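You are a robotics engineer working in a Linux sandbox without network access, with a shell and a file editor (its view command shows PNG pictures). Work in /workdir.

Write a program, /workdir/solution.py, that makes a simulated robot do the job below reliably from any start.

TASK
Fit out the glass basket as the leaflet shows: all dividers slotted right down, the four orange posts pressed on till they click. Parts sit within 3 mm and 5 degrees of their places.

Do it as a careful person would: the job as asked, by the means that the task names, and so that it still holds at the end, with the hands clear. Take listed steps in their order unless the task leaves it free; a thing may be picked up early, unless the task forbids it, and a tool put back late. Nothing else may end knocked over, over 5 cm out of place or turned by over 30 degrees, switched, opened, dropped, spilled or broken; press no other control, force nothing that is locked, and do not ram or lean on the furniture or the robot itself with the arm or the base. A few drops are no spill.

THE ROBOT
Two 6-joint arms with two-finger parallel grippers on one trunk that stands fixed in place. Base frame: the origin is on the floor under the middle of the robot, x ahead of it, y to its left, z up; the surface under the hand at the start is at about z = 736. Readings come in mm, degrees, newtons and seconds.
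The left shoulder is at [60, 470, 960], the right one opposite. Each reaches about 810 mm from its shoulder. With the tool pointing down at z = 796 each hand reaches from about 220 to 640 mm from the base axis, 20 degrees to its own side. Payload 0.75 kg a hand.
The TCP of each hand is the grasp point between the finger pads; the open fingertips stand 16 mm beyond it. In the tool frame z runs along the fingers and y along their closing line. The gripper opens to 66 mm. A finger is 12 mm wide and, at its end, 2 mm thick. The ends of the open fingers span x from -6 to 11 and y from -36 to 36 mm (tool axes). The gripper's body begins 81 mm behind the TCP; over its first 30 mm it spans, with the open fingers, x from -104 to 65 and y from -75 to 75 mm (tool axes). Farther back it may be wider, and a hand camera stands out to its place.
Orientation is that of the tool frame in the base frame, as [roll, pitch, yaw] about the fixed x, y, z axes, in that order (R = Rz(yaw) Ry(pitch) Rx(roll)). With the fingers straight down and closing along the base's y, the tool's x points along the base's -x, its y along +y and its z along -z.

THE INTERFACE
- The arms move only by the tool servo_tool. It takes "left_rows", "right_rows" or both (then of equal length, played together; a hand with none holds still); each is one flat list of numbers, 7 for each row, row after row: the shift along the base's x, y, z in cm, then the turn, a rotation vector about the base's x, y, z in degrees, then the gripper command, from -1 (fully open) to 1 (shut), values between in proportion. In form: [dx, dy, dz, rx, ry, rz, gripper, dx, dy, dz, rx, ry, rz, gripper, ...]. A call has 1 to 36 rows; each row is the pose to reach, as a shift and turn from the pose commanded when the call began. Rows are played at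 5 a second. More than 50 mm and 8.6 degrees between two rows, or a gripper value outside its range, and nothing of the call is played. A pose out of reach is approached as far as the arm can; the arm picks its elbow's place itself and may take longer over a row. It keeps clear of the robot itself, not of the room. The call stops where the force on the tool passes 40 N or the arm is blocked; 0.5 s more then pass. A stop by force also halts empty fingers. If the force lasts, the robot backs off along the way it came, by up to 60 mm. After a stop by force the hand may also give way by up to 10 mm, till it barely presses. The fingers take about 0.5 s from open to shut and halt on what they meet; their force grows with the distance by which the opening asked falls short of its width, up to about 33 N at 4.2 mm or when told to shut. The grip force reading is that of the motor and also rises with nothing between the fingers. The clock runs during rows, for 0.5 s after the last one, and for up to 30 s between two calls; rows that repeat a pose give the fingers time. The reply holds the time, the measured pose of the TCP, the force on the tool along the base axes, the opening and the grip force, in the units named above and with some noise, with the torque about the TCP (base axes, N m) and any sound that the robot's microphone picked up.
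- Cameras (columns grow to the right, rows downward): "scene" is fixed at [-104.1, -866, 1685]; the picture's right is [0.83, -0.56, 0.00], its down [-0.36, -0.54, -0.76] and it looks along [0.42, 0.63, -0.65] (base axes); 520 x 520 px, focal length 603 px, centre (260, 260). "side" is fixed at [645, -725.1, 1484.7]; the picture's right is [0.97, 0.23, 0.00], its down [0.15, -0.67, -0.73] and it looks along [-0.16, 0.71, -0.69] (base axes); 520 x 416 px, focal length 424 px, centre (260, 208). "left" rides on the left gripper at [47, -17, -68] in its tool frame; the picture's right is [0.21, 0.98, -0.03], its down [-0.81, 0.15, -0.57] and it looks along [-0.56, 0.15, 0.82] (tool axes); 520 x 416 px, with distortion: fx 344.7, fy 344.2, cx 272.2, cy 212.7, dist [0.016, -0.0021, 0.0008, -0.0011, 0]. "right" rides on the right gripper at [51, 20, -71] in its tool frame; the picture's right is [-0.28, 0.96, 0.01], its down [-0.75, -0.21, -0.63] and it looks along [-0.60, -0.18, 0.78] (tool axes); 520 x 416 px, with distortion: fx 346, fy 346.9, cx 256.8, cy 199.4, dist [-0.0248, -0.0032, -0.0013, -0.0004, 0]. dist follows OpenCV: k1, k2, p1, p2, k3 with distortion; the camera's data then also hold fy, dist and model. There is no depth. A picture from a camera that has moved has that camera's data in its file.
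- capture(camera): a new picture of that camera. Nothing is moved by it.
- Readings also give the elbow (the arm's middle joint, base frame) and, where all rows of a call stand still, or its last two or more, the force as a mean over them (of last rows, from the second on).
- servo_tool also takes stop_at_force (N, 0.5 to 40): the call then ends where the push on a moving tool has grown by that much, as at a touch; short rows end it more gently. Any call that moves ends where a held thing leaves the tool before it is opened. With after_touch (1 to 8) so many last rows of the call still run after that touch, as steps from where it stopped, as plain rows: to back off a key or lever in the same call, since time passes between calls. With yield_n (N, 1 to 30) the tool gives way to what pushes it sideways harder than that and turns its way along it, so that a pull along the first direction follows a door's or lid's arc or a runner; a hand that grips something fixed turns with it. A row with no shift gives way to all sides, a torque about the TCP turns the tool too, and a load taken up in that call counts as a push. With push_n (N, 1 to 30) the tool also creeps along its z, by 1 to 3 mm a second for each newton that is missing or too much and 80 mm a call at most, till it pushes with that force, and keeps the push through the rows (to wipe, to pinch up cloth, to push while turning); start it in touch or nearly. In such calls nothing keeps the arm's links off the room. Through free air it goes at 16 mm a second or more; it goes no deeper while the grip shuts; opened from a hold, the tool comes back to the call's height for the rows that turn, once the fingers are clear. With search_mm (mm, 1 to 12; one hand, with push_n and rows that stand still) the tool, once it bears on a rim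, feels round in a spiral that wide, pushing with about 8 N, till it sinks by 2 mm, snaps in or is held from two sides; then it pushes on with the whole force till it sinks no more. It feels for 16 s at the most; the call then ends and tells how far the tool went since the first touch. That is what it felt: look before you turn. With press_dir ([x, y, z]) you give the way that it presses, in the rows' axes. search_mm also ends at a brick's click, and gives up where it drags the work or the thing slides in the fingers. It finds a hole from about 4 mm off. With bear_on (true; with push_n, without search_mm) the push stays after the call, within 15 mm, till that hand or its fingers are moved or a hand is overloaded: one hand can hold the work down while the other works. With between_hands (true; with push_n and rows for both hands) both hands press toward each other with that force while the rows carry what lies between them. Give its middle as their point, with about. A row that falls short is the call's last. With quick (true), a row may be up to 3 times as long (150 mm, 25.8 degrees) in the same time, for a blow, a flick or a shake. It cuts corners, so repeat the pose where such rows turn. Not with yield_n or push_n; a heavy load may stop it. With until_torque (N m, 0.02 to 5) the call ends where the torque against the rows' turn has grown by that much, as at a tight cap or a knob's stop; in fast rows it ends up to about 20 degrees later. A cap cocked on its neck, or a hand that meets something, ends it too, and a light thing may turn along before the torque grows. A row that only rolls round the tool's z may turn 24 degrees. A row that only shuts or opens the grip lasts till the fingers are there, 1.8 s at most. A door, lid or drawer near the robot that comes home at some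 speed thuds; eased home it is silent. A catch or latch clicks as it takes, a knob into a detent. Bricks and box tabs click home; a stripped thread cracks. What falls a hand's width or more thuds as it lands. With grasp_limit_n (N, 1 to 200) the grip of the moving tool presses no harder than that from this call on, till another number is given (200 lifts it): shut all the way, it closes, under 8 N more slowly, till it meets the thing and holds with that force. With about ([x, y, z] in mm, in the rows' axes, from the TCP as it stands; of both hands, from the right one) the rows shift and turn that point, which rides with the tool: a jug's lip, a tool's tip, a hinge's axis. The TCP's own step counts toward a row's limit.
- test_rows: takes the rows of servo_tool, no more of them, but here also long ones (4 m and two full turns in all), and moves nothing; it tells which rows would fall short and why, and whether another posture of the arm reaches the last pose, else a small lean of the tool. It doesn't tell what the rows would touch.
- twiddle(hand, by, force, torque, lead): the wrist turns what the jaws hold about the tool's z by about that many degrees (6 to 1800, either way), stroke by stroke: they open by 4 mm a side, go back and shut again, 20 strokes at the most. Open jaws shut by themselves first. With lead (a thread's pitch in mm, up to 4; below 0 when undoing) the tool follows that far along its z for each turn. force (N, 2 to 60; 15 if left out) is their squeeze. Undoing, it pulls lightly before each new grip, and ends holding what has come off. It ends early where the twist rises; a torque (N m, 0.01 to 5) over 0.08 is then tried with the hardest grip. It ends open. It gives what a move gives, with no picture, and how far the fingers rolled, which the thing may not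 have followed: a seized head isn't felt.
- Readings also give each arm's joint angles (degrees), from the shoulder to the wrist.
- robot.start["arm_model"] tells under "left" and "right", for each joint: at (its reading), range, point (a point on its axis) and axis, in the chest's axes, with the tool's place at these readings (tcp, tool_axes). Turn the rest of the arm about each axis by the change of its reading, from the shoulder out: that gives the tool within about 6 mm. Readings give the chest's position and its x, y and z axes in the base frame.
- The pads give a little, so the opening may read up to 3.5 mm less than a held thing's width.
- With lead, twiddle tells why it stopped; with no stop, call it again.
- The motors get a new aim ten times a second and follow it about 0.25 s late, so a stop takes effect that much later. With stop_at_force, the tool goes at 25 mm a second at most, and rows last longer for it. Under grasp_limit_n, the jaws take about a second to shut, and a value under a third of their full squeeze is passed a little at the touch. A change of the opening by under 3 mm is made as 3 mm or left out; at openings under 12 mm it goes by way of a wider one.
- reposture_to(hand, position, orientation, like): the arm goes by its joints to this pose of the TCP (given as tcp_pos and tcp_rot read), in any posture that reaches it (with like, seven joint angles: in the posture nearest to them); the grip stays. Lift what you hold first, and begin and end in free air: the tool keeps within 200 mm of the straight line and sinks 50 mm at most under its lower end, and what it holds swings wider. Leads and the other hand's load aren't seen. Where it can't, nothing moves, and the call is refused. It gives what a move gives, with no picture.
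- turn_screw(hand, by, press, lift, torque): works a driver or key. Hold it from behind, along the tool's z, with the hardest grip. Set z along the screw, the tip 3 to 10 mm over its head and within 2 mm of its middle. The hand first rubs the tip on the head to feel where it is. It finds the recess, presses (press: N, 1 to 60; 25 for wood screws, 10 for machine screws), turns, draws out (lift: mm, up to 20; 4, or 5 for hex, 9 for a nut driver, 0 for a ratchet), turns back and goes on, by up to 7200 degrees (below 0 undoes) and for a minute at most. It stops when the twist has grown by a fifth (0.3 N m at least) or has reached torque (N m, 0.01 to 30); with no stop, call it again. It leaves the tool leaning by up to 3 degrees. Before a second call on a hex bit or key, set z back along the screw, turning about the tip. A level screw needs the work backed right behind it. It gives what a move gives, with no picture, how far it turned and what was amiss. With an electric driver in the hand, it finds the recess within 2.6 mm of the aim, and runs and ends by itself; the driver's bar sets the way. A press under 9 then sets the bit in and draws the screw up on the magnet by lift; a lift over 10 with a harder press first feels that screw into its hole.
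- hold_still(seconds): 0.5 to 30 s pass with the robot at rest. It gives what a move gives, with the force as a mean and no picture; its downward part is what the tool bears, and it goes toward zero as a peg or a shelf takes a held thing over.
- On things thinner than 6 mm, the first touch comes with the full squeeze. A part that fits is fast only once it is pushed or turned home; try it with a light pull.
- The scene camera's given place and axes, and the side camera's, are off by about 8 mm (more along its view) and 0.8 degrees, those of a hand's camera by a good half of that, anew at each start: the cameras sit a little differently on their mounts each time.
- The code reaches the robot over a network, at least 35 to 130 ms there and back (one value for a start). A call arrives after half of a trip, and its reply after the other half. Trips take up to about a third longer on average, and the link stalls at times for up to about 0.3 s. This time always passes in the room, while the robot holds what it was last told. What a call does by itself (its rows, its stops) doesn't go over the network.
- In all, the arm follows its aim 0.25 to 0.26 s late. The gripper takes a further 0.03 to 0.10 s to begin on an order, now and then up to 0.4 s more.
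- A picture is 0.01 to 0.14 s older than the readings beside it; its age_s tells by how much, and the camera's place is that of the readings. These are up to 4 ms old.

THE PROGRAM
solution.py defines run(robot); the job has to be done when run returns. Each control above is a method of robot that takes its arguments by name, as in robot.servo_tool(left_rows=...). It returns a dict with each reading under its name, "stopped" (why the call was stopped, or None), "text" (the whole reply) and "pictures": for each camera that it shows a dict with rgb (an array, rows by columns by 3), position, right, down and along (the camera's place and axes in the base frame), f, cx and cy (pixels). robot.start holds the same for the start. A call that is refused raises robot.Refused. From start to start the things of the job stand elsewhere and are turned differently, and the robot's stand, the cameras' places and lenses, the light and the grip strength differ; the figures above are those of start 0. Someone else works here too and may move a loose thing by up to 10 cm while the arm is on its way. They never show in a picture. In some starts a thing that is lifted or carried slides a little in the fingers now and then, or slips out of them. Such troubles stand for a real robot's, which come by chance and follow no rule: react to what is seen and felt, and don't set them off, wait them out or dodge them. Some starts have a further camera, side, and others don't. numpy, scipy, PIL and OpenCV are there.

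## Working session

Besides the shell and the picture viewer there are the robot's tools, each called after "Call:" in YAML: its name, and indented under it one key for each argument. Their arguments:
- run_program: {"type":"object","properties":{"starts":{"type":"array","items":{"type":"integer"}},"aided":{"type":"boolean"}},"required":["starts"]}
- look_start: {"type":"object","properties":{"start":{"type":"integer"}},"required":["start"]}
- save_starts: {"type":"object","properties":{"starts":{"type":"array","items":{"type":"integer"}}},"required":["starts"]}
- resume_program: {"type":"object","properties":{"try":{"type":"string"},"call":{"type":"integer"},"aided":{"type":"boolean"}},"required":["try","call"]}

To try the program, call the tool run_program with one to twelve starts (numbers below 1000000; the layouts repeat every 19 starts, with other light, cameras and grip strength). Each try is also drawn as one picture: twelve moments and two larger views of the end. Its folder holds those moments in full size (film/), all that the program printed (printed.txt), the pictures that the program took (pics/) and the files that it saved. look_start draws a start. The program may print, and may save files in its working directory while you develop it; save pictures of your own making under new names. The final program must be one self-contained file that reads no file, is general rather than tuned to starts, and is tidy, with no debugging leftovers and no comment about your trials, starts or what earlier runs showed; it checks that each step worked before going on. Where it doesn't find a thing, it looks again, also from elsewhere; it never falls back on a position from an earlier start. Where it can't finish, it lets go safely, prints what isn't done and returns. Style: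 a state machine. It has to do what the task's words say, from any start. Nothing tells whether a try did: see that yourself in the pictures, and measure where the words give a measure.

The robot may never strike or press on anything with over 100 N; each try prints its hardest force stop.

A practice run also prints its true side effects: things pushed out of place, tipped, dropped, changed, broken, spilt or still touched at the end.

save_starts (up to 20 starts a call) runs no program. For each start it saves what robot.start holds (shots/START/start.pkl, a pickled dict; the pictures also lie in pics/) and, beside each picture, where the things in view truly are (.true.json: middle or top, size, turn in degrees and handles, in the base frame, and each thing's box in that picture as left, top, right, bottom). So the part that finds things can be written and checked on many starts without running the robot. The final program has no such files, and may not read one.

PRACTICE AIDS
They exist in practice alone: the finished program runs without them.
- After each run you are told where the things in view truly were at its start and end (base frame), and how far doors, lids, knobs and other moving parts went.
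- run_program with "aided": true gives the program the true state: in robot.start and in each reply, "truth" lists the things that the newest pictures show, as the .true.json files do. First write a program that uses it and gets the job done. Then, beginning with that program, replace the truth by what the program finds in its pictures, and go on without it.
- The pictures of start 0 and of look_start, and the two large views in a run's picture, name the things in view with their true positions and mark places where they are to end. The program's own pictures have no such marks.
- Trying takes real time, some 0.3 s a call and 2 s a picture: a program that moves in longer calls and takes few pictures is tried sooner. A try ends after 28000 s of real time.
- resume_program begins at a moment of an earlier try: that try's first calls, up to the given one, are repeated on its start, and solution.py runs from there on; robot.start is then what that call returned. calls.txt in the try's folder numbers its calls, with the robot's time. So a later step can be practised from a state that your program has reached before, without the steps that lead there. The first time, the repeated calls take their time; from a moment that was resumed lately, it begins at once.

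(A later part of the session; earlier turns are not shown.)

```bash
cd /workdir && cat src/d_parts.py
```

```text
# --------------------------------------------------------------------------
# The parts
# --------------------------------------------------------------------------

LENGTH, HEIGHT, THICK, SLOT_WIDTH = 338.0, 61.0, 4.0, 5.0
RADIUS, SHOULDER, NUB, TALL = 11.0, 36.0, 6.5, 48.5
TRAY_FLOOR, DIVIDER_SEAT, POST_SEAT = 4.0, 8.3, 72.3
UPRIGHT = (1e-3, 1e-3, 1e-3, 20, 20, 0.3)


class Grip:
    """A way to hold a part: the tool's pose in its frame, and the opening before and after."""

    def __init__(self, cost, pose, opening, width):
        self.cost, self.pose, self.opening, self.width = cost, pose, opening, width


def misplacement(part, pose, seat):
    """How far each corner of a part's foot is from its place, in the seat's axes."""
    foot = part.corners[part.corners[:, 2] == part.corners[:, 2].min()]
    return min((carried(inverse(seat) @ pose @ spin, foot) - foot for spin in turn(Z, part.spins)),
               key=norm)


@functools.cache
def face_grips(scale):
    """By a divider's faces, from above, where the fingers end in the middle of a cell."""
    return [Grip(cost + abs(lean - 15) / 100,
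                 hand_pose([lean / 10 - offset * scale, 0, abs(lean) / 7 - depth], 0, lean),
                 14, THICK * scale)
            for offset, depth, cost in ((68, 18, 0), (68, 11, 0.2), (68, 1, 1.5),
                                        (135, 17, 0.5), (135, 11, 0.7), (135, 1, 2.5))
            for lean in range(-10, 36, 5)]


@functools.cache
def width_grips(scale):
    """Across a divider's width, with the fingertips just past the far face or level with it."""
    face = shift(-HEIGHT / 2 * scale * Z) @ turn(X, 90)
    return [Grip(1 + (offset + abs(lean)) / 100 - depth / 10,
                 face @ turn(Z, yaw) @ hand_pose([-offset * scale, 0, -depth], 0, lean)
                 @ shift([-3, 0, -16]), WIDE, HEIGHT * scale)
            for yaw, offset, depth, lean
            in itertools.product((0, 180), (0, 68), (2, 7), (-15, 0, 15, 30))]


@functools.cache
def tab_grips(scale, depth):
    """Across the tab between two slots, this far under the top; they need no room beside it."""
    tab = (SLOTS[1] - SLOTS[0] - SLOT_WIDTH) * scale
    return [Grip(1.5 + (abs(offset) + abs(lean)) / 150 - reach / 10,
                 shift([offset * scale, 0, -depth]) @ turn(X, 90)
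                 @ hand_pose(-reach * Z, yaw, lean) @ shift([-3, 0, -16]), min(tab + 3, WIDE), tab)
            for yaw, offset, reach, lean
            in itertools.product((90, -90), (0, 68, -68), (2, 4), range(-45, 46, 15))]


@functools.cache
def post_grips(scale, leans=range(0, 51, 5), outward=4):
    """Across a post, so far out from the TCP."""
    return [Grip(abs(lean - 25) / 100, hand_pose(24 * scale * Z, 0, lean) @ shift([-4, 0, -outward]),
                 38, 2 * RADIUS * scale) for lean in leans]


def slanting_grips(scale):
    """Those that can both take up a lying post and set it on its peg."""
    return post_grips(scale, (-56, -49, -42, 50, 57, 64), 9)


@functools.cache
def lifting_grips(scale):
    """Those that only serve to lay a lying post elsewhere: steeply across it, or by its ends."""
    side = shift(TALL / 2 * scale * Z) @ turn(Y, -90)
    return (post_grips(scale, (-125, -108, -90, -72, 76, 90, 108, 125), 9)
            + [Grip(1.5 + abs(lean) / 100, side @ hand_pose(NONE, yaw, lean) @ shift([-3, 0, -10]),
                    TALL * scale + 12, TALL * scale)
               for yaw in (90, -90) for lean in range(-30, 46, 15)])


class Divider:
    """A divider's shape; its origin is the middle of its top edge, x runs along it."""

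    spins, sink, fallen = np.array([0, 180]), 0, False

    def __init__(self, colour, scale):
        self.colour, self.scale, self.pose, self.in_hand = colour, scale, None, None
        self.picks = self.puts = face_grips(scale)
        self.entry = (RIM - DIVIDER_SEAT) * scale
        sides = (1, -1)
        along = np.arange(-164.0, 165, 4)
        outer = ([[[x, 0, 0], Z] for x in along]
                 + [[[x, 0, -HEIGHT], -Z] for x in along if np.abs(x - SLOTS).min() > 8]
                 + [[[k * LENGTH / 2, 0, -z], k * X] for k in sides for z in range(4, 58, 3)])
        inner = ([[[x + k * SLOT_WIDTH / 2, 0, -z], -k * X] for x in SLOTS for k in sides
                  for z in range(34, 53, 3)]
                 + [sample for x in range(-136, 137, 68) for z in (12, 22) for k in sides
                    for sample in ([[x + 17 * k, 0, -z], -k * X],
                                   [[x - 7, 0, 2.2 * k - z], -k * Z],
                                   [[x + 7, 0, 2.2 * k - z], -k * Z])])
        self.outer, self.inner = np.array(outer, float), np.array(inner, float)
        for outline in (self.outer, self.inner):
            if colour == "grey":
                outline[:, :, 2] = [-HEIGHT, 0] - outline[:, :, 2]
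            outline[:, 0] *= scale
        self.size = np.array([LENGTH, THICK, HEIGHT]) * scale
        self.boxes = np.array([[[-0.5, -0.7, -1.02], [0.5, 0.7, 0.02]]]) * self.size
        self.corners = np.array([[x, 0, z] for z in (-1, 0) for x in (-0.5, 0.5)]) * self.size
        self.top = np.array([[point + k * self.size[1] / 2 * Y, X, -k * Y, NONE]
                             for k in sides for point, normal in self.outer if normal[2] > 0])

    @property
    def held_aright(self):
        """Whether it is held by its faces, as it has to be to go in."""
        return abs(self.in_hand[1, 1]) > 0.5

    def face(self, eye):
        """The edges of the outline, the slots and the windows, as they show from eye."""
        front = np.sign(eye[1]) * self.size[1] / 2 * Y
        edges = [[point + front, np.cross(normal, Y), NONE, NONE]
                 for point, normal in [*self.outer, *self.inner] if (eye - point) @ normal <= 0]
        for point, normal in self.outer:
            steepness = (eye - point) @ normal / norm(eye - point)
            if steepness > 0.4 and normal[2] > 0:
                edges.append([point + front, X, Z - front, NONE])
            elif steepness > 0:
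                edges.append([point - front, np.cross(normal, Y), NONE, NONE])
        return np.array(edges)

    def views(self, pictures, pose, solids=()):
        """For each picture the top's edges if it looks down on them, else the face's."""
        views = []
        for picture in pictures:
            eye = carried(inverse(pose), picture.eye)
            edges = self.top if abs(eye[1]) < 0.6 * eye[2] else self.face(eye)
            views.append((picture, edges[picture.shows(carried(pose, edges[:, 0]), solids)]))
        return views

    def coloured(self, pictures, spots, solids):
        """The share of the spots that show in one even colour, which is the divider's."""
        low, high = (1.3, np.inf) if self.colour == "blue" else (0.87, 1.4)
        votes = []
        for picture in pictures:
            colours = picture.colours(spots)[picture.shows(spots, solids)] + 5
            if len(colours):
                even = np.abs(np.log(colours / np.median(colours, 0))).max(1) < 0.3
                blueness = colours[:, 2] / colours[:, 0]
                votes += list(even & (low < blueness) & (blueness < high))
        return sum(votes) / (len(votes) + 10)

    def depth(self, z):
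        """The depth under the top of what is z from the edge without slots."""
        return (z if self.colour == "blue" else HEIGHT - z) * self.scale

    def refined(self, pictures, pose, solids=(), spread=FREE, first=()):
        """How well its face's edges and colour fit the pictures near a pose, and where."""
        faces = [self.face(carried(inverse(pose), picture.eye)) for picture in pictures]
        views = [(picture, face[picture.shows(carried(pose, face[:, 0]), solids)])
                 for picture, face in zip(pictures, faces)]
        pose = fitted(pose, views, (*first, 6, 4, 3, 2, 1.5), spread)
        edges = min(agreement(pose, [(picture, face[np.abs(face[:, 1, k]) > 0.5])
                                     for picture, face in views]) for k in (0, 2))
        spots = carried(pose, [[(cell + x) * self.scale, 0, -self.depth(z)] for z in (5, 33, 42, 51)
                               for cell in range(-136, 137, 68) for x in (-20, -7, 7, 20)])
        return edges * self.coloured(pictures, spots, solids), pose

    def centred(self, pictures, pose, reach):
        """The pose slid lengthwise to where the top's colour breaks off at ends and slots."""
        along = np.arange(-190 - reach, 191 + reach, 1.0)
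        points = carried(pose, np.outer(along, X))
        top = np.abs(along) < self.size[0] / 2
        if self.colour == "grey":
            top &= np.abs(along[:, None] / self.scale - SLOTS).min(1) > 6
        pattern = np.diff(top.astype(float))[reach:-reach]
        breaks = np.zeros(len(along) - 1)
        for picture in pictures:
            seen, shades = picture.shows(points), np.log(picture.colours(points) + 25)
            if (seen & top).sum() > 40:
                unlike = np.tanh(norm(shades - np.median(shades[seen & top], 0), axis=1) / 0.5)
                breaks -= np.diff(unlike) * (seen[1:] & seen[:-1])
        fit = np.correlate(gaussian_filter1d(breaks, 2), pattern)
        return pose @ shift((fit.argmax() - reach) * X) if fit.max() > 0.03 else pose

    def followed(self, picture):
        """Its pose if it still stands where it stood, else None."""
        (_, edges), = self.views([picture], self.pose)
        near = norm(carried(self.pose, edges[:, 0]) - picture.eye, axis=1) < 230
        views = [(picture, edges[near])]
        pose = max((self.pose @ shift(y * Y) for y in np.arange(-6, 6, 0.4)),
                   key=lambda option: agreement(option, views, 1.5))
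        pose = fitted(pose, views, (3, 2), (1e-3, 1e-3, 3, 1e-3, 10, 0.1))
        slid = norm(self.centred([picture], pose, 25)[:3, 3] - pose[:3, 3])
        note('divider followed', agreement(pose, views), difference(pose, self.pose), round(slid))
        return pose if slid < 15 and agreement(pose, views) > 0.4 else None

    def in_fingers(self, own, other, tool, solids):
        """Its pose, from the holding hand's picture and one of its face; or None."""
        expected = tool @ self.in_hand
        if not self.held_aright:
            score, pose = self.refined([own, other], expected, solids, (1,) * 6, (14, 10))
            note('in fingers', score, 0, difference(inverse(expected) @ pose, np.eye(4)))
            return pose if score > 0.15 else None

        def rated(guess):
            pose = guess
            for spans in ((4, 3), (2, 1.5)):
                face = self.face(carried(inverse(pose), other.eye))
                face = face[other.shows(carried(pose, face[:, 0]), solids)]
                points = carried(pose, self.top[:, 0])
                top = unsigned(self.top[own.shows(points) & (norm(points - own.eye, axis=1) > 45)])
                pose = fitted(pose, [(other, face), (own, top)], spans,
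                              (0.15, 3, 0.15, 5, 0.3, 5), guess)
            upright = np.abs(face[:, 1, 2]) > 0.5
            return min(agreement(pose, [(other, face[some])]) for some in (upright, ~upright)), pose

        finds = [rated(expected)]
        if finds[0][0] < 0.55:
            flat = turn(X, 90)
            pivot = shift(carried(inverse(self.in_hand), NONE) * [1, 0, 1]) @ flat
            plane, angles = expected @ pivot, np.arange(-60, 60, 0.6)
            edges = self.face(carried(inverse(expected), other.eye))[::2]
            edges[:, 0] -= pivot[:3, 3]
            scores = other.matches(plane, edges @ flat[:3, :3], 25, angles, 1.5)
            finds += [rated(match @ inverse(pivot)) for match
                      in itertools.islice(best_matches(scores, plane, angles, 1.5), 4)]
        score, pose = max(finds, key=lambda find: find[0])
        note('in fingers', score, len(finds), difference(inverse(expected) @ pose, np.eye(4)))
        return pose if score > 0.3 else None

    def at_seat(self, pictures, seat, solids):
        """Its pose if its top edge shows in this seat, right down or not; else None."""
        top = unsigned(self.top)
        views = [(picture, top[picture.shows(carried(seat, top[:, 0] + 2 * Z), solids)])
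                 for picture in pictures]
        for lifts in ([0], np.arange(0, 66, 3)):
            guesses = (raised(seat, (one + other) / 2) @ turn(Y, heading([LENGTH, one - other]))
                       for one in lifts for other in lifts)
            pose = fitted(max(guesses, key=lambda guess: agreement(guess, views)), views,
                          (3, 2, 1.5), (1e-3, 1, 0.1, 1e-3, 0.3, 3))
            note('seated', agreement(pose, views), carried(inverse(seat) @ pose, self.corners[2:])[:, 2].max(), self.coloured(pictures, carried(pose, top[:, 0] * X), ()))
            keep('seated', pose=pose, colour=self.colour)
            if (agreement(pose, views) > 0.55
                    and self.coloured(pictures, carried(pose, top[:, 0] * X), ()) > 0.25):
                return pose
        return None


def standing_dividers(pictures, table, scale):
    """The dividers that stand in a tray near table's origin, roughly along its x."""
    plain = Divider("blue", scale)
    plane, angles = table @ shift((TRAY_FLOOR + HEIGHT) * scale * Z), np.arange(-42, 42, 0.6)
    scores = sum(picture.matches(plane, plain.top[::2], 200, angles, 1.5) for picture in pictures)
    found, tried = [], []

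    def gaps(pose, other):
        return np.abs(carried(inverse(other) @ pose, plain.top[:, 0] * X)[:, 1])

    for pose in best_matches(scores, plane, angles, 1.5):
        if (len(tried) > 16 or any(gaps(pose, other.pose).min() < 5 for other in found)
                or any(gaps(pose, other).max() < 5 for other in tried)):
            continue
        tried.append(pose)
        views = plain.views(pictures, pose)
        tops = [picture.colours(carried(pose, edges[:, 0] * X)) for picture, edges in views
                if len(edges) > 20]
        seen = [picture.shows(carried(pose, plain.top[:, 0])) for picture in pictures]
        if len(tops) < 2 or np.any(seen, 0).mean() < 0.7:
            continue
        red, _, blue = np.median(np.concatenate(tops), 0)
        part = Divider("blue" if blue > 1.5 * red else "grey", scale)
        pose = fitted(pose, views, (2, 1.5), (1e-3, 0.1, 3, 1e-3, 5, 0.3))
        part.pose = part.centred(pictures, pose, 45)
        score = agreement(part.pose, part.views(pictures, part.pose))
        if score > 0.3: note('divider', part.colour, round(blue / red, 2), part.pose[:3, 3], heading(pose[:3, 0]), np.any(seen, 0).mean(), score)
        if score > 0.5:
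            found.append(part)
    return found


class FallenDivider(Divider):
    """A divider that lies or leans anyhow; it may be taken by its edges, too."""

    fallen = True

    def __init__(self, colour, scale):
        super().__init__(colour, scale)
        self.picks = self.puts + width_grips(scale) + tab_grips(scale, self.depth(47))

    def sightings(self, pictures, table, solids):
        """Scores and poses, from each stroke as long as a window or the edge between two slots."""
        cell = np.array([[point, np.cross(normal, Y), NONE, NONE]
                         for point, normal in [*self.outer[::2], *self.inner] if abs(point[0]) < 40])
        for ends, (length, z) in itertools.product(strokes(pictures), ((33, 24.2), (56, HEIGHT))):
            way, middle = ends[1] - ends[0], ends.mean(0)
            if (abs(norm(way) / self.scale - length) > 5 or abs(way[2]) > 0.35 * length
                    or not 0 < middle[2] - table[2, 3] < 130 or clearance([middle], solids) < 2):
                continue
            line = shift(middle) @ turn(Z, heading(way)) @ turn(Y, heading([norm(way[:2]), -way[2]]))
            views = [(picture, cell) for picture in pictures if picture.shows(ends, solids).all()]
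            if len(views) > 1:
                pose = max(line @ turn(X, np.arange(0, 360, 6)) @ shift(self.depth(z) * Z),
                           key=lambda option: agreement(option, views, 2))
                pose = fitted(pose, views, (4, 3, 2))
                if agreement(pose, views, 1.5) > 0.55:
                    for x in range(-136, 137, 68):
                        yield self.refined(pictures, pose @ shift(x * self.scale * X), solids)

    def followed(self, picture):
        score, pose = self.refined([picture], self.pose, spread=(0.1, 0.1, 0.1, 1, 1, 1))
        note('fallen followed', score, difference(pose, self.pose))
        return pose if score > 0.3 else None


class Post:
    """A post's shape; its origin is the middle of its foot, z runs up along it."""

    colour = "orange"
    spins, sink, fallen = np.arange(0, 360, 15), 50, False

    def __init__(self, scale):
        self.scale, self.pose, self.in_hand = scale, None, None
        self.picks, self.puts = post_grips(scale), post_grips(scale) + slanting_grips(scale)
        self.entry = (PEG_TOP - POST_SEAT) * scale
        self.boxes = np.array([[[-12, -12, 0], [12, 12, TALL]]]) * scale
        self.corners = four_ways([[RADIUS, 0, 0], [NUB, 0, TALL]]) * scale

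    @property
    def held_aright(self):
        """Whether it is held from above, as it has to be to go on."""
        return self.in_hand[2, 2] < -0.3

    def outline(self, eye):
        """The edges of its silhouette from eye."""
        eye = eye / self.scale
        edges = []
        for radius, low, high in ((RADIUS, 0, SHOULDER), (NUB, SHOULDER, TALL - 1)):
            graze = np.degrees(np.arccos(radius / max(norm(eye[:2]), radius)))
            for out in turn(Z, heading(eye) + np.array([graze, -graze]))[:, :3, 0]:
                edges += [[radius * out + z * Z, Z, -out, NONE]
                          for z in np.arange(low + 2, high - 1, 2) if graze > 60]
            for out in turn(Z, np.arange(0, 360, 120 / radius))[:, :3, 0]:
                for z, end in ((low, -Z), (high, Z)):
                    way = eye - radius * out - z * Z
                    if (way @ out > 0) != (way @ end > 0):
                        edges.append([eye - way, np.cross(Z, out), -out - end, NONE])
        edges = np.array(edges)
        rays = eye - edges[:, 0]
        lines = edges[:, 0] + np.arange(-50, 50)[:, None, None] * rays / norm(eye)
        width = np.where(lines[..., 2] < SHOULDER, RADIUS, NUB) - 0.3
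        inside = (norm(lines[..., :2], axis=2) < width) & (abs(lines[..., 2] - 24) < 24)
        return scaled_edges(edges[~inside.any(0)], self.scale)

    def views(self, pictures, pose, solids=()):
        outlines = [self.outline(carried(inverse(pose), picture.eye)) for picture in pictures]
        return [(picture.orange, edges[picture.shows(carried(pose, edges[:, 0]), solids)])
                for picture, edges in zip(pictures, outlines)]

    def refined(self, pictures, guess, spread, solids=()):
        """The pose near guess that fits best, and how well it fits each picture."""
        pose = guess
        for spans in ((14, 10), (7, 5), (3,)):
            pose = fitted(pose, self.views(pictures, pose, solids), spans, spread, guess)
        tinted = self.views(pictures, pose, solids)
        plain = [(picture, unsigned(edges)) for picture, (_, edges) in zip(pictures, tinted)]
        pose = fitted(pose, plain, (3, 2, 1.5), spread, guess)
        return pose, [(picture.steps(pose, edges, 2.5) > 12).sum() / (len(edges) + 3)
                      for picture, edges in tinted]

    def followed(self, picture):
        """Its pose if it still stands where it stood, else None."""
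        toward = turn(Z, heading(carried(inverse(self.pose), picture.eye)))
        pose, (score,) = self.refined([picture], self.pose @ toward,
                                      (1e-3, 1e-3, 1e-3, 0.1, 10, 0.1))
        note('post followed', score, difference(pose @ toward.T, self.pose))
        return pose @ toward.T if score > 0.6 else None

    def in_fingers(self, own, other, tool, solids):
        """Its pose, from the holding hand's picture and the other hand's; or None."""
        across = turn(Z, heading(self.in_hand[1, :3]) - 90)
        guess = tool @ self.in_hand @ across
        pose, scores = self.refined([own, other], guess, (0.2, 1.5, 1e-3, 3, 0.5, 3), solids)
        note('in fingers', min(scores), 1, difference(inverse(guess) @ pose, np.eye(4)))
        return pose @ across.T if scores[0] > 0.5 else None

    def at_seat(self, pictures, seat, solids):
        """Its pose if it shows on this seat's peg, right down or not; else None."""
        pose, scores = self.refined(pictures, seat, (1e-3, 1e-3, 1e-3, 1, 1, 3), solids)
        note('seated', max(scores), pose[2, 3] - seat[2, 3], np.array(scores), (pose - seat)[:2, 3])
        keep('seated', pose=pose, colour=self.colour)
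        return pose if max(scores) > 0.7 and norm(pose[:2, 3] - seat[:2, 3]) < 4 else None


def orange_spots(picture, height):
    """The points at a height under which the picture has an orange patch of a post's size."""
    red, green, _ = np.moveaxis(picture.rgb, 2, 0)
    mask = (picture.orange.gray > 38) & (green < 0.72 * red) & (green > 0.25 * red)
    _, _, sizes, middles = cv2.connectedComponentsWithStats(mask.astype(np.uint8))
    for area, middle in zip(sizes[1:, cv2.CC_STAT_AREA], middles[1:]):
        ray = picture.ray(middle)
        depth = (height - picture.eye[2]) / ray[2]
        if 0 < depth < 700 and 200 < area * depth ** 2 / picture.focal.prod() < 1600:
            yield picture.eye + depth * ray


def standing_posts(pictures, table, scale):
    """The posts that stand on the table or in a tray."""
    found = []
    for picture in pictures:
        for spot in orange_spots(picture, table[2, 3] + 27):
            if all(norm(spot[:2] - other.pose[:2, 3]) > 20 for other in found):
                part = Post(scale)
                part.pose, scores = part.refined(pictures, shift(spot - 23 * Z), UPRIGHT)
                if sorted(scores)[-2] > 0.6: note('post', part.pose[:3, 3] - table[2, 3] * Z, np.array(scores))
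                if sorted(scores)[-2] > 0.8 and max(scores) > 0.9:
                    found.append(part)
    return found


class FallenPost(Post):
    """A post that lies on its side, its x pointing down."""

    spins, sink, fallen = np.array([0, 180]), 0, True

    def __init__(self, scale):
        super().__init__(scale)
        self.picks = slanting_grips(scale) + lifting_grips(scale)

    def lying(self, middle, yaw):
        return shift(middle) @ turn(Z, yaw) @ turn(Y, 90) @ shift(-21 * self.scale * Z)

    def sightings(self, pictures, table, solids):
        """Scores and poses, from each orange patch that is not one of the solids."""
        for picture, yaw in itertools.product(pictures, range(0, 360, 45)):
            for spot in orange_spots(picture, table[2, 3] + 15):
                if picture.shows(spot[None], solids)[0]:
                    pose, scores = self.refined(pictures, self.lying(spot, yaw),
                                                (40, 2, 1e-3, 5, 20, 20), solids)
                    yield np.mean(sorted(scores)[-2:]) ** 3, pose

    def followed(self, picture):
        pose, (score,) = self.refined([picture], self.pose, (5, 1e-3, 1e-3, 0.1, 10, 1))
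        note('fallen followed', score, difference(pose, self.pose))
        return pose if score > 0.6 else None


def fallen_part(like, scans, table, solids):
    """The fallen part of this kind that a scan shows best; or None."""
    part = FallenPost(like.scale) if isinstance(like, Post) else FallenDivider(like.colour, like.scale)
    core = np.linspace(part.corners, part.corners[::-1], 50)[5:-5].reshape(-1, 3)

    def possible(pose):
        """It rests on the solids, is not sunk in them and is not one of them."""
        return -4 < clearance(carried(pose, core), solids) < 30 and all(
            np.abs(misplacement(part, pose, other)[:, 1:]).max() > 10 for other, _ in solids)

    finds = [(score, pose) for pictures in scans
             for score, pose in part.sightings(pictures, table, solids) if possible(pose)]
    score, part.pose = max(finds, key=lambda find: find[0], default=(0, None))
    if score: note('fallen', score, carried(part.pose, part.corners).mean(0) - table[2, 3] * Z, part.pose[2, :3], heading(part.pose[:3, 2]))
    keep('fallen', pose=part.pose, colour=part.colour)
    return part if score > (0.62 if isinstance(part, Post) else 0.35) else None
```

```bash
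cd /workdir && cat src/e_arm.py
```

```text
# --------------------------------------------------------------------------
# An arm: its true pose from its readings, and moves that allow for friction
# --------------------------------------------------------------------------

WIDE = 66.0
SAG = np.array([0, 0.21, 0.11, 0.6, 0.6, 0])                # degrees for each N m of own weight
GIVE = np.array([0.2, 0.27, 0.19, 0.6, 0.42, 0.6])           # degrees for each N m of load
PLAY = np.array([0.13, 0.58, 0.42, 0.12, 0.17, 0.18])       # half the dead band of friction
PLAY_BY_LOAD = np.array([0, 0.085, 0, 0, 0, 0])
SIGHT_HOLE = np.array([20, 0, 16])      # the camera aims through this point of the tool's frame
HAND = np.array([[0, 0, -25, 45], [-10, 35, -100, 58], [-10, -35, -100, 58], [-85, 0, -117, 38],
                 [0, 0, -160, 50]])
BODY = np.array([[[-65, -75, -200], [50, 75, -65]], [[-115, -30, -150], [0, 30, -90]]])
OUTPOSTS = np.array([[x, k * y, z] for k in (1, -1)
                     for x, y, z in ((15, 75, -75), (-15, 75, -75), (-110, 25, -100))])
TRUNK_EDGE = np.array([165, 833])       # x and z of the front edge of the robot's own platform


def finger_boxes(opening):
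    """The fingers, as slices that thicken from the tips, and their knuckles."""
    finger = np.array([[[-4 - 0.36 * back, 0, 8 - back],
                        [10 + 0.17 * back, 5 + 0.4 * back, 16 - back]]
                       for back in range(0, 80, 8)] + [[[10, 0, -62], [32, 34, -38]]])
    finger += opening / 2 * Y + [[-1], [1]]
    return np.concatenate([finger, finger * [1, -1, 1]])


@functools.cache
def hand_points(opening):
    """Points all over the fingers and the gripper's body, in the tool's frame."""
    boxes = np.r_[finger_boxes(opening), BODY]
    shares = np.array(list(itertools.product((0.1, 0.5, 0.9), (0.1, 0.5, 0.9), (0.9,))))
    return (boxes[:, :1] + shares * (boxes[:, 1:] - boxes[:, :1])).reshape(-1, 3)


def hand_balls(tool):
    return np.c_[carried(tool, HAND[:, :3]), HAND[:, 3]]


def gap(balls, others):
    return (norm(balls[:, None, :3] - others[:, :3], axis=2) - balls[:, 3:] - others[:, 3]).min()


class Arm:
    def __init__(self, robot, name):
        self.robot, self.name = robot, name
        self.chain = Chain(robot.start["arm_model"][name], robot.start["chest position"])
        self.side = np.sign(self.chain.shoulder[1])
        self.read(robot.start)
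        self.preview = Picture(robot.start["pictures"][name])
        self.mount = inverse(self.chain.forward(self.joints)) @ self.preview.pose
        self.base, self.offsets, self.camera = np.eye(4), np.zeros(6), self.mount
        self.slack, self.trim = np.zeros(6), np.zeros(6)
        self.aim = self.resting
        self.asked, self.adrift = WIDE, False       # adrift: the aim is known only roughly
        self.load, self.other, self.heard = None, None, ""
        self.balance = np.ones(3)

    def read(self, reply):
        tool = shift(reply[self.name + "_tcp_pos"])
        angles = reply[self.name + "_tcp_rot"]
        tool[:3, :3] = Rotation.from_euler("xyz", angles, degrees=True).as_matrix()
        self.joints = self.chain.backward(tool)
        self.opening = reply[self.name + "_opening"]

    @property
    def tool(self):
        return self.tool_at(self.joints)

    @property
    def holds(self):
        return self.asked == 0 and self.opening > 1.2

    @property
    def resting(self):
        """The aim that keeps the arm where it is."""
        return self.chain.forward(self.order(self.joints, 0))

    def tool_at(self, joints):
        return self.base @ self.chain.forward(joints + self.offsets)

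    def joints_for(self, tool):
        return self.chain.backward(inverse(self.base) @ tool) - self.offsets

    def strain(self, tool, sink=0):
        """0 for an easy pose; over 1 near a joint's end, a straight arm or wrist, or the trunk.

        sink: how far below the pose the hand will be aimed, to press.
        """
        wrist = self.chain.wrist(inverse(self.base) @ tool)
        q = self.joints_for(tool)
        room = (carried(tool, OUTPOSTS)[:, ::2] - TRUNK_EDGE - [0, sink]).max(1).min()
        return max(0, (norm(wrist) - 530) / 60, (260 - norm(wrist[:2])) / 110, (q[1] - 65) / 12,
                   (32 - q[4]) / 17, (q[4] - 105) / 15, (max(abs(q[[3, 5]])) - 135) / 30,
                   (55 - room) / 50)

    def play(self, joints):
        return PLAY + PLAY_BY_LOAD * np.abs(self.chain.loads(joints))

    def order(self, joints, slack):
        """The joints to command so that the arm comes to rest at these."""
        return joints - SAG * self.chain.loads(joints) + slack * self.play(joints) + self.trim

    def send(self, aims):
        """Play commanded poses."""
        grip = 1 - 2 * self.asked / WIDE
        dense = []
        for before, aim in zip([self.aim, *aims], aims):
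            change = difference(aim, before)
            count = int(max(norm(change[:3]) / 8, norm(change[3:]) / 48)) + 1
            dense += [nudged(before, change * (k + 1) / count) for k in range(count)]
        for first in range(0, len(dense), 36):
            part = dense[first:first + 36]
            change = difference(np.array(part), self.aim)
            rows = np.c_[change[:, 3:] / 10, change[:, :3], np.full(len(part), grip)]
            reply = self.robot.servo_tool(**{self.name + "_rows": rows.ravel().tolist()})
            self.read(reply)
            self.aim = part[-1]
            self.heard += reply.get("heard", "")
            short = re.search(r"out of reach.*?row (\d+)", reply["text"])
            if reply["stopped"] or short:
                self.aim = self.resting if reply["stopped"] else part[int(short[1]) - 1]
                self.adrift = True
                raise Trouble(reply["stopped"] or f"the {self.name} arm fell short")

    def follow(self, path, free=True):
        """Move through joint positions; in free air, learn from where the arm ends."""
        start, slack, aims = self.joints, self.slack, []
        for before, joints in zip([start, *path], path):
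            slack = np.clip(slack + (joints - before) / 0.06, -1, 1)
            aims.append(self.chain.forward(self.order(joints, slack)))
        self.send(aims)
        if free and self.adrift:
            self.aim, self.adrift = self.chain.forward(self.order(self.joints, slack)), False
        play = self.play(self.joints)
        lag = wrapped(self.chain.backward(self.aim) - self.order(self.joints, 0))
        sliding = slack * (self.joints - start) > 0.15
        self.slack = np.where(sliding, slack, np.clip(lag / play, -1, 1))
        if free:
            self.trim = self.trim + 0.75 * (lag - self.slack * play)

    def slide(self, target, step, free=True):
        """Move the tool in a straight line, by about step mm a row."""
        start = self.tool
        change = difference(target, start)
        count = int(max(norm(change[:3]) / 5, norm(change[3:]) / step)) + 1
        self.follow([self.joints_for(nudged(start, change * (k + 1) / count))
                     for k in range(count)], free)

    def lowest(self, tool):
        points = [[0, 0, 16], [65, 0, -81], *OUTPOSTS]
        if self.load is not None:
            points += list(carried(self.load.in_hand, self.load.corners))
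        return carried(tool, points)[:, 2].min()

    def swing(self, target):
        """Move joint by joint, sinking no lower on the way than at the lower end."""
        start, end = self.joints, self.joints_for(target)
        floor = min(self.lowest(self.tool), self.lowest(target))
        change = difference(target, self.tool)
        count = int(max(norm(change[:3]) / 5.5, norm(change[3:]) / 28,
                        np.abs(end - start).max() / 7)) + 2
        path = []
        for t in np.arange(1, count + 1) / count:
            tool = self.tool_at(start + (end - start) * (t - 0.08 * np.sin(2 * np.pi * t)))
            path.append(self.joints_for(shift(max(0, floor - self.lowest(tool)) * Z) @ tool))
        self.follow(path + [end])

    def settle(self, target, within=1.0, height=2.5, lever=100.0, tries=8):
        """Correct the pose in small steps; lever is the mm that a radian of error counts."""
        weights, trim = np.r_[np.full(3, np.radians(lever)), 1, 1, within / height], self.trim
        for done in range(tries):
            miss = difference(target, self.tool)
            if norm(miss * weights) < within:
                return
            if done and norm(miss[3:]) > 3: note('settle', done, miss[3:])
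            if done > 1 and norm(miss[3:]) > 5.5:
                self.trim = trim
                raise Trouble("something is in the way")
            rates = self.chain.jacobian(self.joints + self.offsets) * weights[:, None]
            matrix = rates.T @ rates + np.diag([0.3, 6, 0.3, 0.1, 0.1, 0.1])
            self.follow([self.joints + np.linalg.solve(matrix, rates.T @ (miss * weights))])

    def press(self, force):
        """Bear down on what the hand touches with up to this force, and ease off again."""
        bends = -force * GIVE * np.degrees(self.chain.jacobian(self.joints)[5]) / 1000
        shares = np.r_[np.linspace(0.1, 1, 10), 1, 1]
        self.send(list(self.chain.forward(self.chain.backward(self.aim) + np.outer(shares, bends))))
        note('press', force, last(self.name + '_force'))
        self.ease_off()

    def ease_off(self):
        change = difference(self.resting, self.aim)
        self.slack = np.zeros(6)
        self.send([nudged(self.aim, share * change) for share in (0.4, 0.7, 1)])

    def set_fingers(self, opening, rows=3):
        self.asked = opening
        self.send([self.aim] * rows)

    def looking(self, eye, target, spin=0, yaw=None):
        """The tool's pose at which the camera looks from eye at target, past the fingers."""
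        def aimed(way):
            x, y, z = way
            return turn(X, heading([z, -y])) @ turn(Y, heading([np.hypot(y, z), x]))

        start = hand_pose(eye, heading(target - eye) if yaw is None else yaw)
        return (start @ aimed((target - eye) @ start[:3, :3]) @ turn(Z, spin)
                @ aimed(SIGHT_HOLE - self.camera[:3, 3]).T @ shift(-self.camera[:3, 3]))

    def would_see(self, tool, points):
        """The share of the points that the camera would show with the tool at this pose."""
        self.preview.pose = tool @ self.camera
        self.preview.blockers = [(tool, finger_boxes(WIDE)), *self.other.solids()]
        return self.preview.shows(points).mean()

    def viewpoint(self, eye, target, spin=0, yaw=None):
        """As looking, from as near to eye as the arm gets with ease."""
        home = self.chain.shoulder + [260, -160 * self.side, 200]
        options = [self.looking(eye + part * (home - eye), target, spin, yaw)
                   for part in np.linspace(0, 1, 21)]
        return min(options, key=lambda tool: max(self.strain(tool), 0.85))

    def balls(self, tool):
        """Balls (middle and radius) that cover the hand and the forearm."""
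        links = self.chain.links(self.chain.backward(tool))
        forearm = np.linspace(links[2][:3, 3], links[4][:3, 3], 5)
        return np.r_[hand_balls(tool), np.c_[forearm, np.full(5, 50)]]

    def solids(self):
        return [(self.tool, np.r_[finger_boxes(self.opening), BODY])]

    def photograph(self):
        picture = Picture(self.robot.capture(camera=self.name)["pictures"][self.name], self.balance)
        picture.joints = self.joints = self.chain.backward(picture.pose @ inverse(self.mount))
        picture.pose = self.tool @ self.camera
        picture.blockers = [(self.tool, finger_boxes(self.opening)), *self.other.solids()]
        keep('shot', pose=picture.pose, tool=self.tool, opening=self.opening, blockers=picture.blockers, other=self.other.tool, balance=self.balance)
        return picture


def calibrate(arms, sights, basket, scale):
    """Fit each arm's joint offsets, foot and camera mount to its sights of the basket.

    A sight is (arm, joints, the camera's pose in the basket's frame at scale 1).
    Gives the basket's pose, the kit's scale and each sight's miss in mm.
    """
    spread = np.r_[0.5, 0.5, 0.5, 6, 6, 6, 1, 0.5, 0.5, 2.5, 2.5, 2.5, 0.3, 0.3, 0.3, 3, 3, 6]
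    groups = [[k for k, sight in enumerate(sights) if sight[0] is arm] for arm in arms]
    joints, cameras = (np.array([sight[k] for sight in sights]) for k in (1, 2))

    def adopt(values):
        for arm, own in zip(arms, values[5:].reshape(len(arms), -1) * spread):
            arm.base = nudged(shift(arm.chain.shoulder), own[:6]) @ shift(-arm.chain.shoulder)
            arm.offsets = own[6:12]
            arm.camera = arm.mount @ nudged(np.eye(4), own[12:])
        return (nudged(levelled(basket), np.r_[0, 0, values[:4] * [10, 50, 50, 50]]),
                scale * (1 + 0.05 * values[4]))

    def misses(values):
        pose, size = adopt(values)
        seen = cameras.copy()
        seen[:, :3, 3] *= size
        result = np.zeros((len(sights), 6))
        for arm, group in zip(arms, groups):
            if group:
                result[group] = difference(arm.tool_at(joints[group]) @ arm.camera,
                                           pose @ seen[group])
        return result * [6, 6, 6, 1, 1, 1]

    def errors(values):
        miss = misses(values) / 0.35
        return np.r_[(miss / (1 + (miss ** 2).sum(1, keepdims=True) / 25) ** 0.35).ravel(), values]

    values = least_squares(errors, np.zeros(5 + len(arms) * len(spread)), max_nfev=40).x
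    return *adopt(values), norm(misses(values), axis=1)
```

```bash
cd /workdir && head -330 src/f_job.py
```

```text
# --------------------------------------------------------------------------
# Planning: which part, by which hand and with which grip, for each step
# --------------------------------------------------------------------------

EASY = 0.92                     # the most strain that a plan may ask of an arm
TABLE = np.array([[[-2000, -2000, -100], [2000, 2000, 0]]])
Plan = collections.namedtuple("Plan", "cost arm grip part")


class Step:
    """A part that the leaflet asks for, and its seat in the basket's frame."""

    def __init__(self, name, part, seat, at_home=False):
        self.name, self.part, self.seat, self.at_home = name, part, seat, at_home


def leaflet_steps(scale):
    """Grey dividers from left to right, blue ones from near to far, then the posts.

    The near posts are pressed only with the basket at its own place, wholly on the table.
    """
    top = (DIVIDER_SEAT + HEIGHT) * Z
    return ([Step(f"grey divider {k + 1} from the left", Divider("grey", scale),
                  shift((top - slot * Y) * scale)) for k, slot in enumerate(SLOTS)]
            + [Step(f"blue divider {k + 1} from the front", Divider("blue", scale),
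                    shift((top + slot * X) * scale) @ turn(Z, 90)) for k, slot in enumerate(SLOTS)]
            + [Step(f"{depth} {side} post", Post(scale),
                    shift(np.array([x * PEG, y * PEG, POST_SEAT]) * scale), x < 0)
               for depth, x in (("far", 1), ("near", -1))
               for side, y in (("left", 1), ("right", -1))])


def easiest(arm, part, pose, hold, rise=70):
    """The strain and the tool's pose for a hold on a part, which may be turned as it fits."""
    options = []
    for spin in turn(Z, part.spins):
        tool = pose @ spin @ hold
        outward = wrapped(heading(-tool[:3, 0]) - heading(tool[:3, 3] - arm.chain.shoulder))
        if abs(outward) < 125:
            strain = max(arm.strain(tool, part.sink), arm.strain(raised(tool, rise)))
            options.append((strain ** 2 + (strain > EASY) + abs(outward) / 200, strain, tool))
    return cheapest(options)[1:] if options else (np.inf, pose @ hold)


@functools.cache
def room_between(grip, other):
    """The gap between two hands that hold a divider together."""
    return max(gap(hand_balls(grip.pose), hand_balls(spin @ other.pose))
               for spin in turn(Z, Divider.spins))


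def regrips(pick, put):
    """How often a part has to be gripped anew to get from the one grip to the other."""
    if put.arm is pick.arm and put.grip is pick.grip:
        return 0
    if isinstance(pick.part, Post):
        return 2 if pick.part.fallen else np.inf
    return 2 if put.arm is pick.arm else 1 if room_between(pick.grip, put.grip) > 15 else 3


def meeting_place(giver, held, hold, height):
    """The strain and a divider's pose at which both hands, each from its side, have these holds."""
    _, y, z = -(held + hold)[:3, 2]
    roll = turn(X, heading([z, y]))
    wrists = [carried(roll @ tool, -giver.chain.hand * Z) for tool in (held, hold)]
    bearing = turn(Z, 90 * giver.side - heading(wrists[0] - wrists[1])) @ roll
    poses = (shift([x, y, height]) @ turn(X, tilt) @ bearing
             for x in (400, 350, 450) for y in (0, 40, -40) for tilt in (0, 8, -8))
    return cheapest((max(giver.strain(pose @ held), giver.other.strain(pose @ hold)), pose)
                    for pose in poses)


def pickings(arms, parts, solids, colours):
    """The ways to take the parts of these colours; touching another thing costs much."""
    for part in (part for part in parts if part.colour in colours):
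        around = solids + [(other.pose, other.boxes) for other in parts if other is not part]
        for arm, grip in itertools.product(arms, part.picks):
            strain, tool = easiest(arm, part, part.pose, grip.pose, 100)
            if strain < EASY and abs(tool[2, 1]) < 0.7:
                lack = sum(max(0, 3 - clearance(carried(backed(tool, distance),
                                                        hand_points(grip.opening)), around))
                           for distance in (0, 12, 24))
                if lack < 13:
                    yield Plan(grip.cost + strain ** 2 + (lack / 3) ** 2, arm, grip, part)


def placings(arms, step, basket):
    """The ways to put a step's part in, with the basket at this pose."""
    for arm, grip in itertools.product(arms, step.part.puts):
        strain, _ = easiest(arm, step.part, basket @ step.seat, grip.pose)
        if strain < EASY:
            yield Plan(grip.cost + strain ** 2, arm, grip, step.part)


def offers(arms, step, basket, picks):
    """For each part its cheapest plan for the step."""
    puts, plans = list(placings(arms, step, basket)), []
    for pick in picks:
        cost = min((put.cost + 2 * regrips(pick, put) for put in puts), default=np.inf)
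        way = norm(pick.part.pose[:3, 3] - carried(basket, step.seat[:3, 3]))
        if cost < np.inf:
            plans.append(pick._replace(cost=pick.cost + cost + (way / 500) ** 2))
    return {plan.part: plan for plan in sorted(plans, key=lambda plan: -plan.cost)}


def schedule(arms, steps, basket, home, picks):
    """For each step a plan or None, with the parts shared out at least cost, fallen ones last."""
    result = []
    for colour, like in itertools.groupby(steps, lambda step: step.part.colour):
        fitting = [pick for pick in picks if pick.part.colour == colour]
        tables = [offers(arms, step, home if step.at_home else basket, fitting) for step in like]
        parts = [*dict.fromkeys(pick.part for pick in fitting), *[None] * len(tables)]
        shares = ([table.get(part) for table, part in zip(tables, order)]
                  for order in itertools.permutations(parts, len(tables)))
        result += min(shares, key=lambda plans: ([plan is None for plan in plans],
                                                 [plan.part.fallen for plan in plans if plan],
                                                 sum(plan.cost for plan in plans if plan)))
    return result


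# --------------------------------------------------------------------------
# The job
# --------------------------------------------------------------------------

TRAVEL = 140.0                  # everything travels at least this high over the table
PATIENCE = 7                    # so many troubles in one step end the job
WORK = np.array([480.0, 0.0, 738.0])        # where the first look goes
CALIBRATION_VIEWS = (           # eye and target from the basket's middle, spin; for the left arm
    ([-200, 230, 440], [0, 0, 0], 0), ([-60, 300, 330], [0, 30, 0], -35),
    ([-120, 250, 240], [-10, 30, 0], 35), ([-90, 90, 360], [-30, 30, 0], -50),
    ([-100, 100, 250], [-40, 60, 0], 0), ([-110, 110, 350], [-20, 20, 0], 50),
    ([-250, 60, 250], [-20, 20, 0], -35), ([-290, 40, 340], [-30, 0, 0], 30),
    ([-220, 220, 300], [-20, 20, 0], 0))
SCAN_VIEWS = (                  # eye and target from the middle of a stretch of the table
    ([-150, -70, 380], [-130, -30, 60]), ([-150, 70, 380], [-130, 30, 60]),
    ([-10, 60, 360], [10, 30, 60]), ([-10, -60, 360], [10, -30, 60]))


class Job:
    """The state machine: each state is a method that gives the next one."""

    def __init__(self, robot):
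        self.arms = left, right = Arm(robot, "left"), Arm(robot, "right")
        left.other, right.other = right, left
        self.basket = Basket(0.97)
        self.pose = self.table = shift(WORK)        # the basket's pose: now, and when first seen
        self.drawn = NONE                           # how far this program has slid the basket
        self.steps = leaflet_steps(1)               # the steps still to do
        self.parts = []                             # the loose parts
        self.stands = []                            # where the posts stood at first
        self.basket_scans, self.tray_scans = [], []
        self.plan = self.goal = None
        self.calibrated, self.troubles = False, 0

    @property
    def seat(self):
        return self.pose @ self.steps[0].seat

    @property
    def home(self):
        return shift(-self.drawn) @ self.pose

    @property
    def holder(self):
        return next((arm for arm in self.arms if arm.load), None)

    @property
    def missing(self):
        """Whether too few parts of the kind that is due have been found."""
        wanted = [step.part.colour for step in self.steps]
        found = [part.colour for part in self.parts]
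        return any(found.count(colour) < wanted.count(colour) for colour in wanted[:1])

    @property
    def clicked(self):
        return any(sound in arm.heard for arm in self.arms for sound in ("snap", "click"))

    @property
    def solids(self):
        return [(self.pose, TABLE), *self.basket.solids(self.pose)]

    @property
    def crowd(self):
        return self.solids + [(part.pose, part.boxes) for part in self.parts]

    @property
    def aside(self):
        """After each trouble, looks are taken from somewhere else."""
        return min(self.troubles, 2) * 25 * turn(Z, 140 * self.troubles)[:3, 0]

    # ---- moves ----

    def aloft(self, arm, tool):
        return raised(tool, max(0, self.pose[2, 3] + TRAVEL - arm.lowest(tool)))

    def rise(self, arm):
        target = self.aloft(arm, arm.tool)
        if target[2, 3] > arm.tool[2, 3] + 5:
            arm.slide(target, 15)

    def travel(self, arm, target):
        """Go up, across and down to the target."""
        above = self.aloft(arm, target)
        self.rise(arm)
        arm.asked = 0 if arm.load else WIDE
        arm.swing(above)
        if above[2, 3] > target[2, 3]:
            arm.slide(target, 15)

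    def park(self, arm):
        spot = [340, self.table[1, 3] + 370 * arm.side, 1000]
        target = self.aloft(arm, hand_pose(spot, -15 * arm.side, 5))
        if norm(arm.tool[:3, 3] - target[:3, 3]) > 30:
            self.travel(arm, target)

    def watch(self, arm, points, normal):
        """Have this arm look down at points near the other hand, along about the normal."""
        others, middle = arm.other.balls(arm.other.tool), points.mean(0)
        options = []
        for bearing, slope, distance, spin in itertools.product(
                range(50, 190, 10), (30, 42, 54), (290, 350, 420), (0, 20, -20)):
            way = (turn(Z, bearing * arm.side) @ turn(Y, -slope))[:3, 0]
            tool = arm.looking(middle + distance * way + self.aside, middle, spin)
            crowding = max(0, 1 - (gap(arm.balls(tool), others) - 50) / 100)
            options.append((max(arm.strain(tool), crowding) ** 4 + distance / 500 + abs(spin) / 400
                            - abs(way @ normal), tool))
        options.sort(key=lambda option: option[0])
        _, tool = cheapest((cost - 2 * arm.would_see(tool, points), tool)
                           for cost, tool in options[:60])
        self.travel(arm, tool)

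    def take(self, arm, part, pose, hold, width):
        """Come down on a part, which is at pose(), and shut the fingers on it."""
        tool = pose() @ hold
        arm.slide(backed(tool, 46), 8)
        arm.settle(backed(tool, 46), 2)
        if part.fallen:
            arm.slide(backed(tool, 14), 10)
            arm.settle(backed(tool, 14), 0.8, lever=50)
        arm.slide(tool, 10, free=not part.fallen)
        if not part.fallen:
            arm.settle(tool, 1.2, tries=3)
        note('at part', difference(arm.tool, tool))
        miss = carried(inverse(arm.tool) @ pose(), hold[:3, 3])
        arm.set_fingers(0, 4)
        note('shut', arm.opening, difference(arm.tool, tool))
        if not arm.holds or abs(arm.opening - width) > 5:
            raise Trouble("the fingers missed the part")
        arm.load, arm.other.load = copy.copy(self.steps[0].part), None
        arm.load.pose, arm.load.in_hand = part.pose, shift(miss * [1, 0, 1]) @ inverse(hold)

    def let_go(self, arm):
        if arm.asked == 0:
            arm.set_fingers(min(arm.opening + 14, WIDE))
        arm.load = None
        self.rise(arm)

    # ---- looks ----

    def sight(self, arm, known):
        """Look at the empty basket; gives a sight for calibrate and the pose seen, or None."""
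        picture = arm.photograph()
        guess = self.pose if known else self.basket.spotted(picture, shift(WORK))
        seen = self.basket.sought(picture, guess)
        note(arm.name, 'sight', None if seen is None else difference(seen, guess))
        if seen is None:
            return None
        tints = self.basket.rim_tints(picture, seen, self.basket.in_view(picture, seen)[1])
        arm.balance = arm.balance * (BEIGE / np.median(tints, 0)) ** 0.5
        camera = inverse(seen) @ picture.pose
        camera[:3, 3] /= self.basket.scale
        return (arm, picture.joints, camera), seen

    def scan(self, arm, middle):
        """Pictures from above of the stretch of the table around a pose."""
        self.park(arm.other)
        pictures = []
        for eye, target in SCAN_VIEWS:
            self.travel(arm, arm.viewpoint(*carried(middle, [eye + self.aside, target]),
                                           yaw=heading(middle[:3, 0])))
            pictures.append(arm.photograph())
        return pictures

    def follow_basket(self, pictures):
        pictures = [picture.behind([(self.seat, step.part.boxes) for step in self.steps[:1]])
                    for picture in pictures]
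        pose = self.basket.followed(pictures, self.pose)
        if pose is None:
            raise Trouble("the basket is not in sight")
        note('basket', difference(pose, self.pose)[2:5])
        self.pose = pose

    def look_at_load(self, arm):
        """Measure how the part lies in the hand; gives both hands' pictures."""
        if not arm.holds:
            raise Trouble("the part has left the hand")
        pictures = arm.photograph(), arm.other.photograph()
        pose = arm.load.in_fingers(*pictures, arm.tool, [(self.pose, self.basket.boxes)])
        if pose is None:
            raise Trouble("the part in the hand is not in sight")
        arm.load.in_hand = inverse(arm.tool) @ pose
        keep('held', pose=pose, colour=arm.load.colour, basket=self.pose)
        return [picture.behind([(pose, arm.load.boxes)]) for picture in pictures]

    def check_entry(self, arm):
        """Make sure that the lower end of the part in the hand has entered its seat."""
        self.follow_basket(self.look_at_load(arm))
        part = arm.load
        off = misplacement(part, arm.tool @ part.in_hand, self.seat)
        note('entry', np.abs(off[:, :2]).max(0), off[:, 2].min() - part.entry, off[:, 2].max() - part.entry)
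        if np.abs(off[:, :2]).max() > 4.5 or off[:, 2].max() > part.entry + 1.5:
            raise Trouble("the part has not entered its seat")

    def is_home(self, pictures):
        """Whether the step's part is right down in its seat; its pose there is noted."""
        part = self.steps[0].part
        part.pose = part.at_seat(pictures, self.seat, [(self.pose, self.basket.bulk * [1, 1, 0.9])])
        return (part.pose is not None and (self.clicked or isinstance(part, Divider))
                and misplacement(part, part.pose, self.seat)[:, 2].max() < 2.5 + self.clicked)

    # ---- choices ----

    def approach(self):
        """The strain and the tool's pose with which the part in the hand is put in its seat."""
        arm, part = self.holder, self.holder.load
        return easiest(arm, part, self.seat, inverse(part.in_hand))

    def place_for_basket(self, lacks):
        """Where to draw the basket, as little as will do, so that lacks(its pose) is least."""
        pulls = range(0, 101, 10)
```

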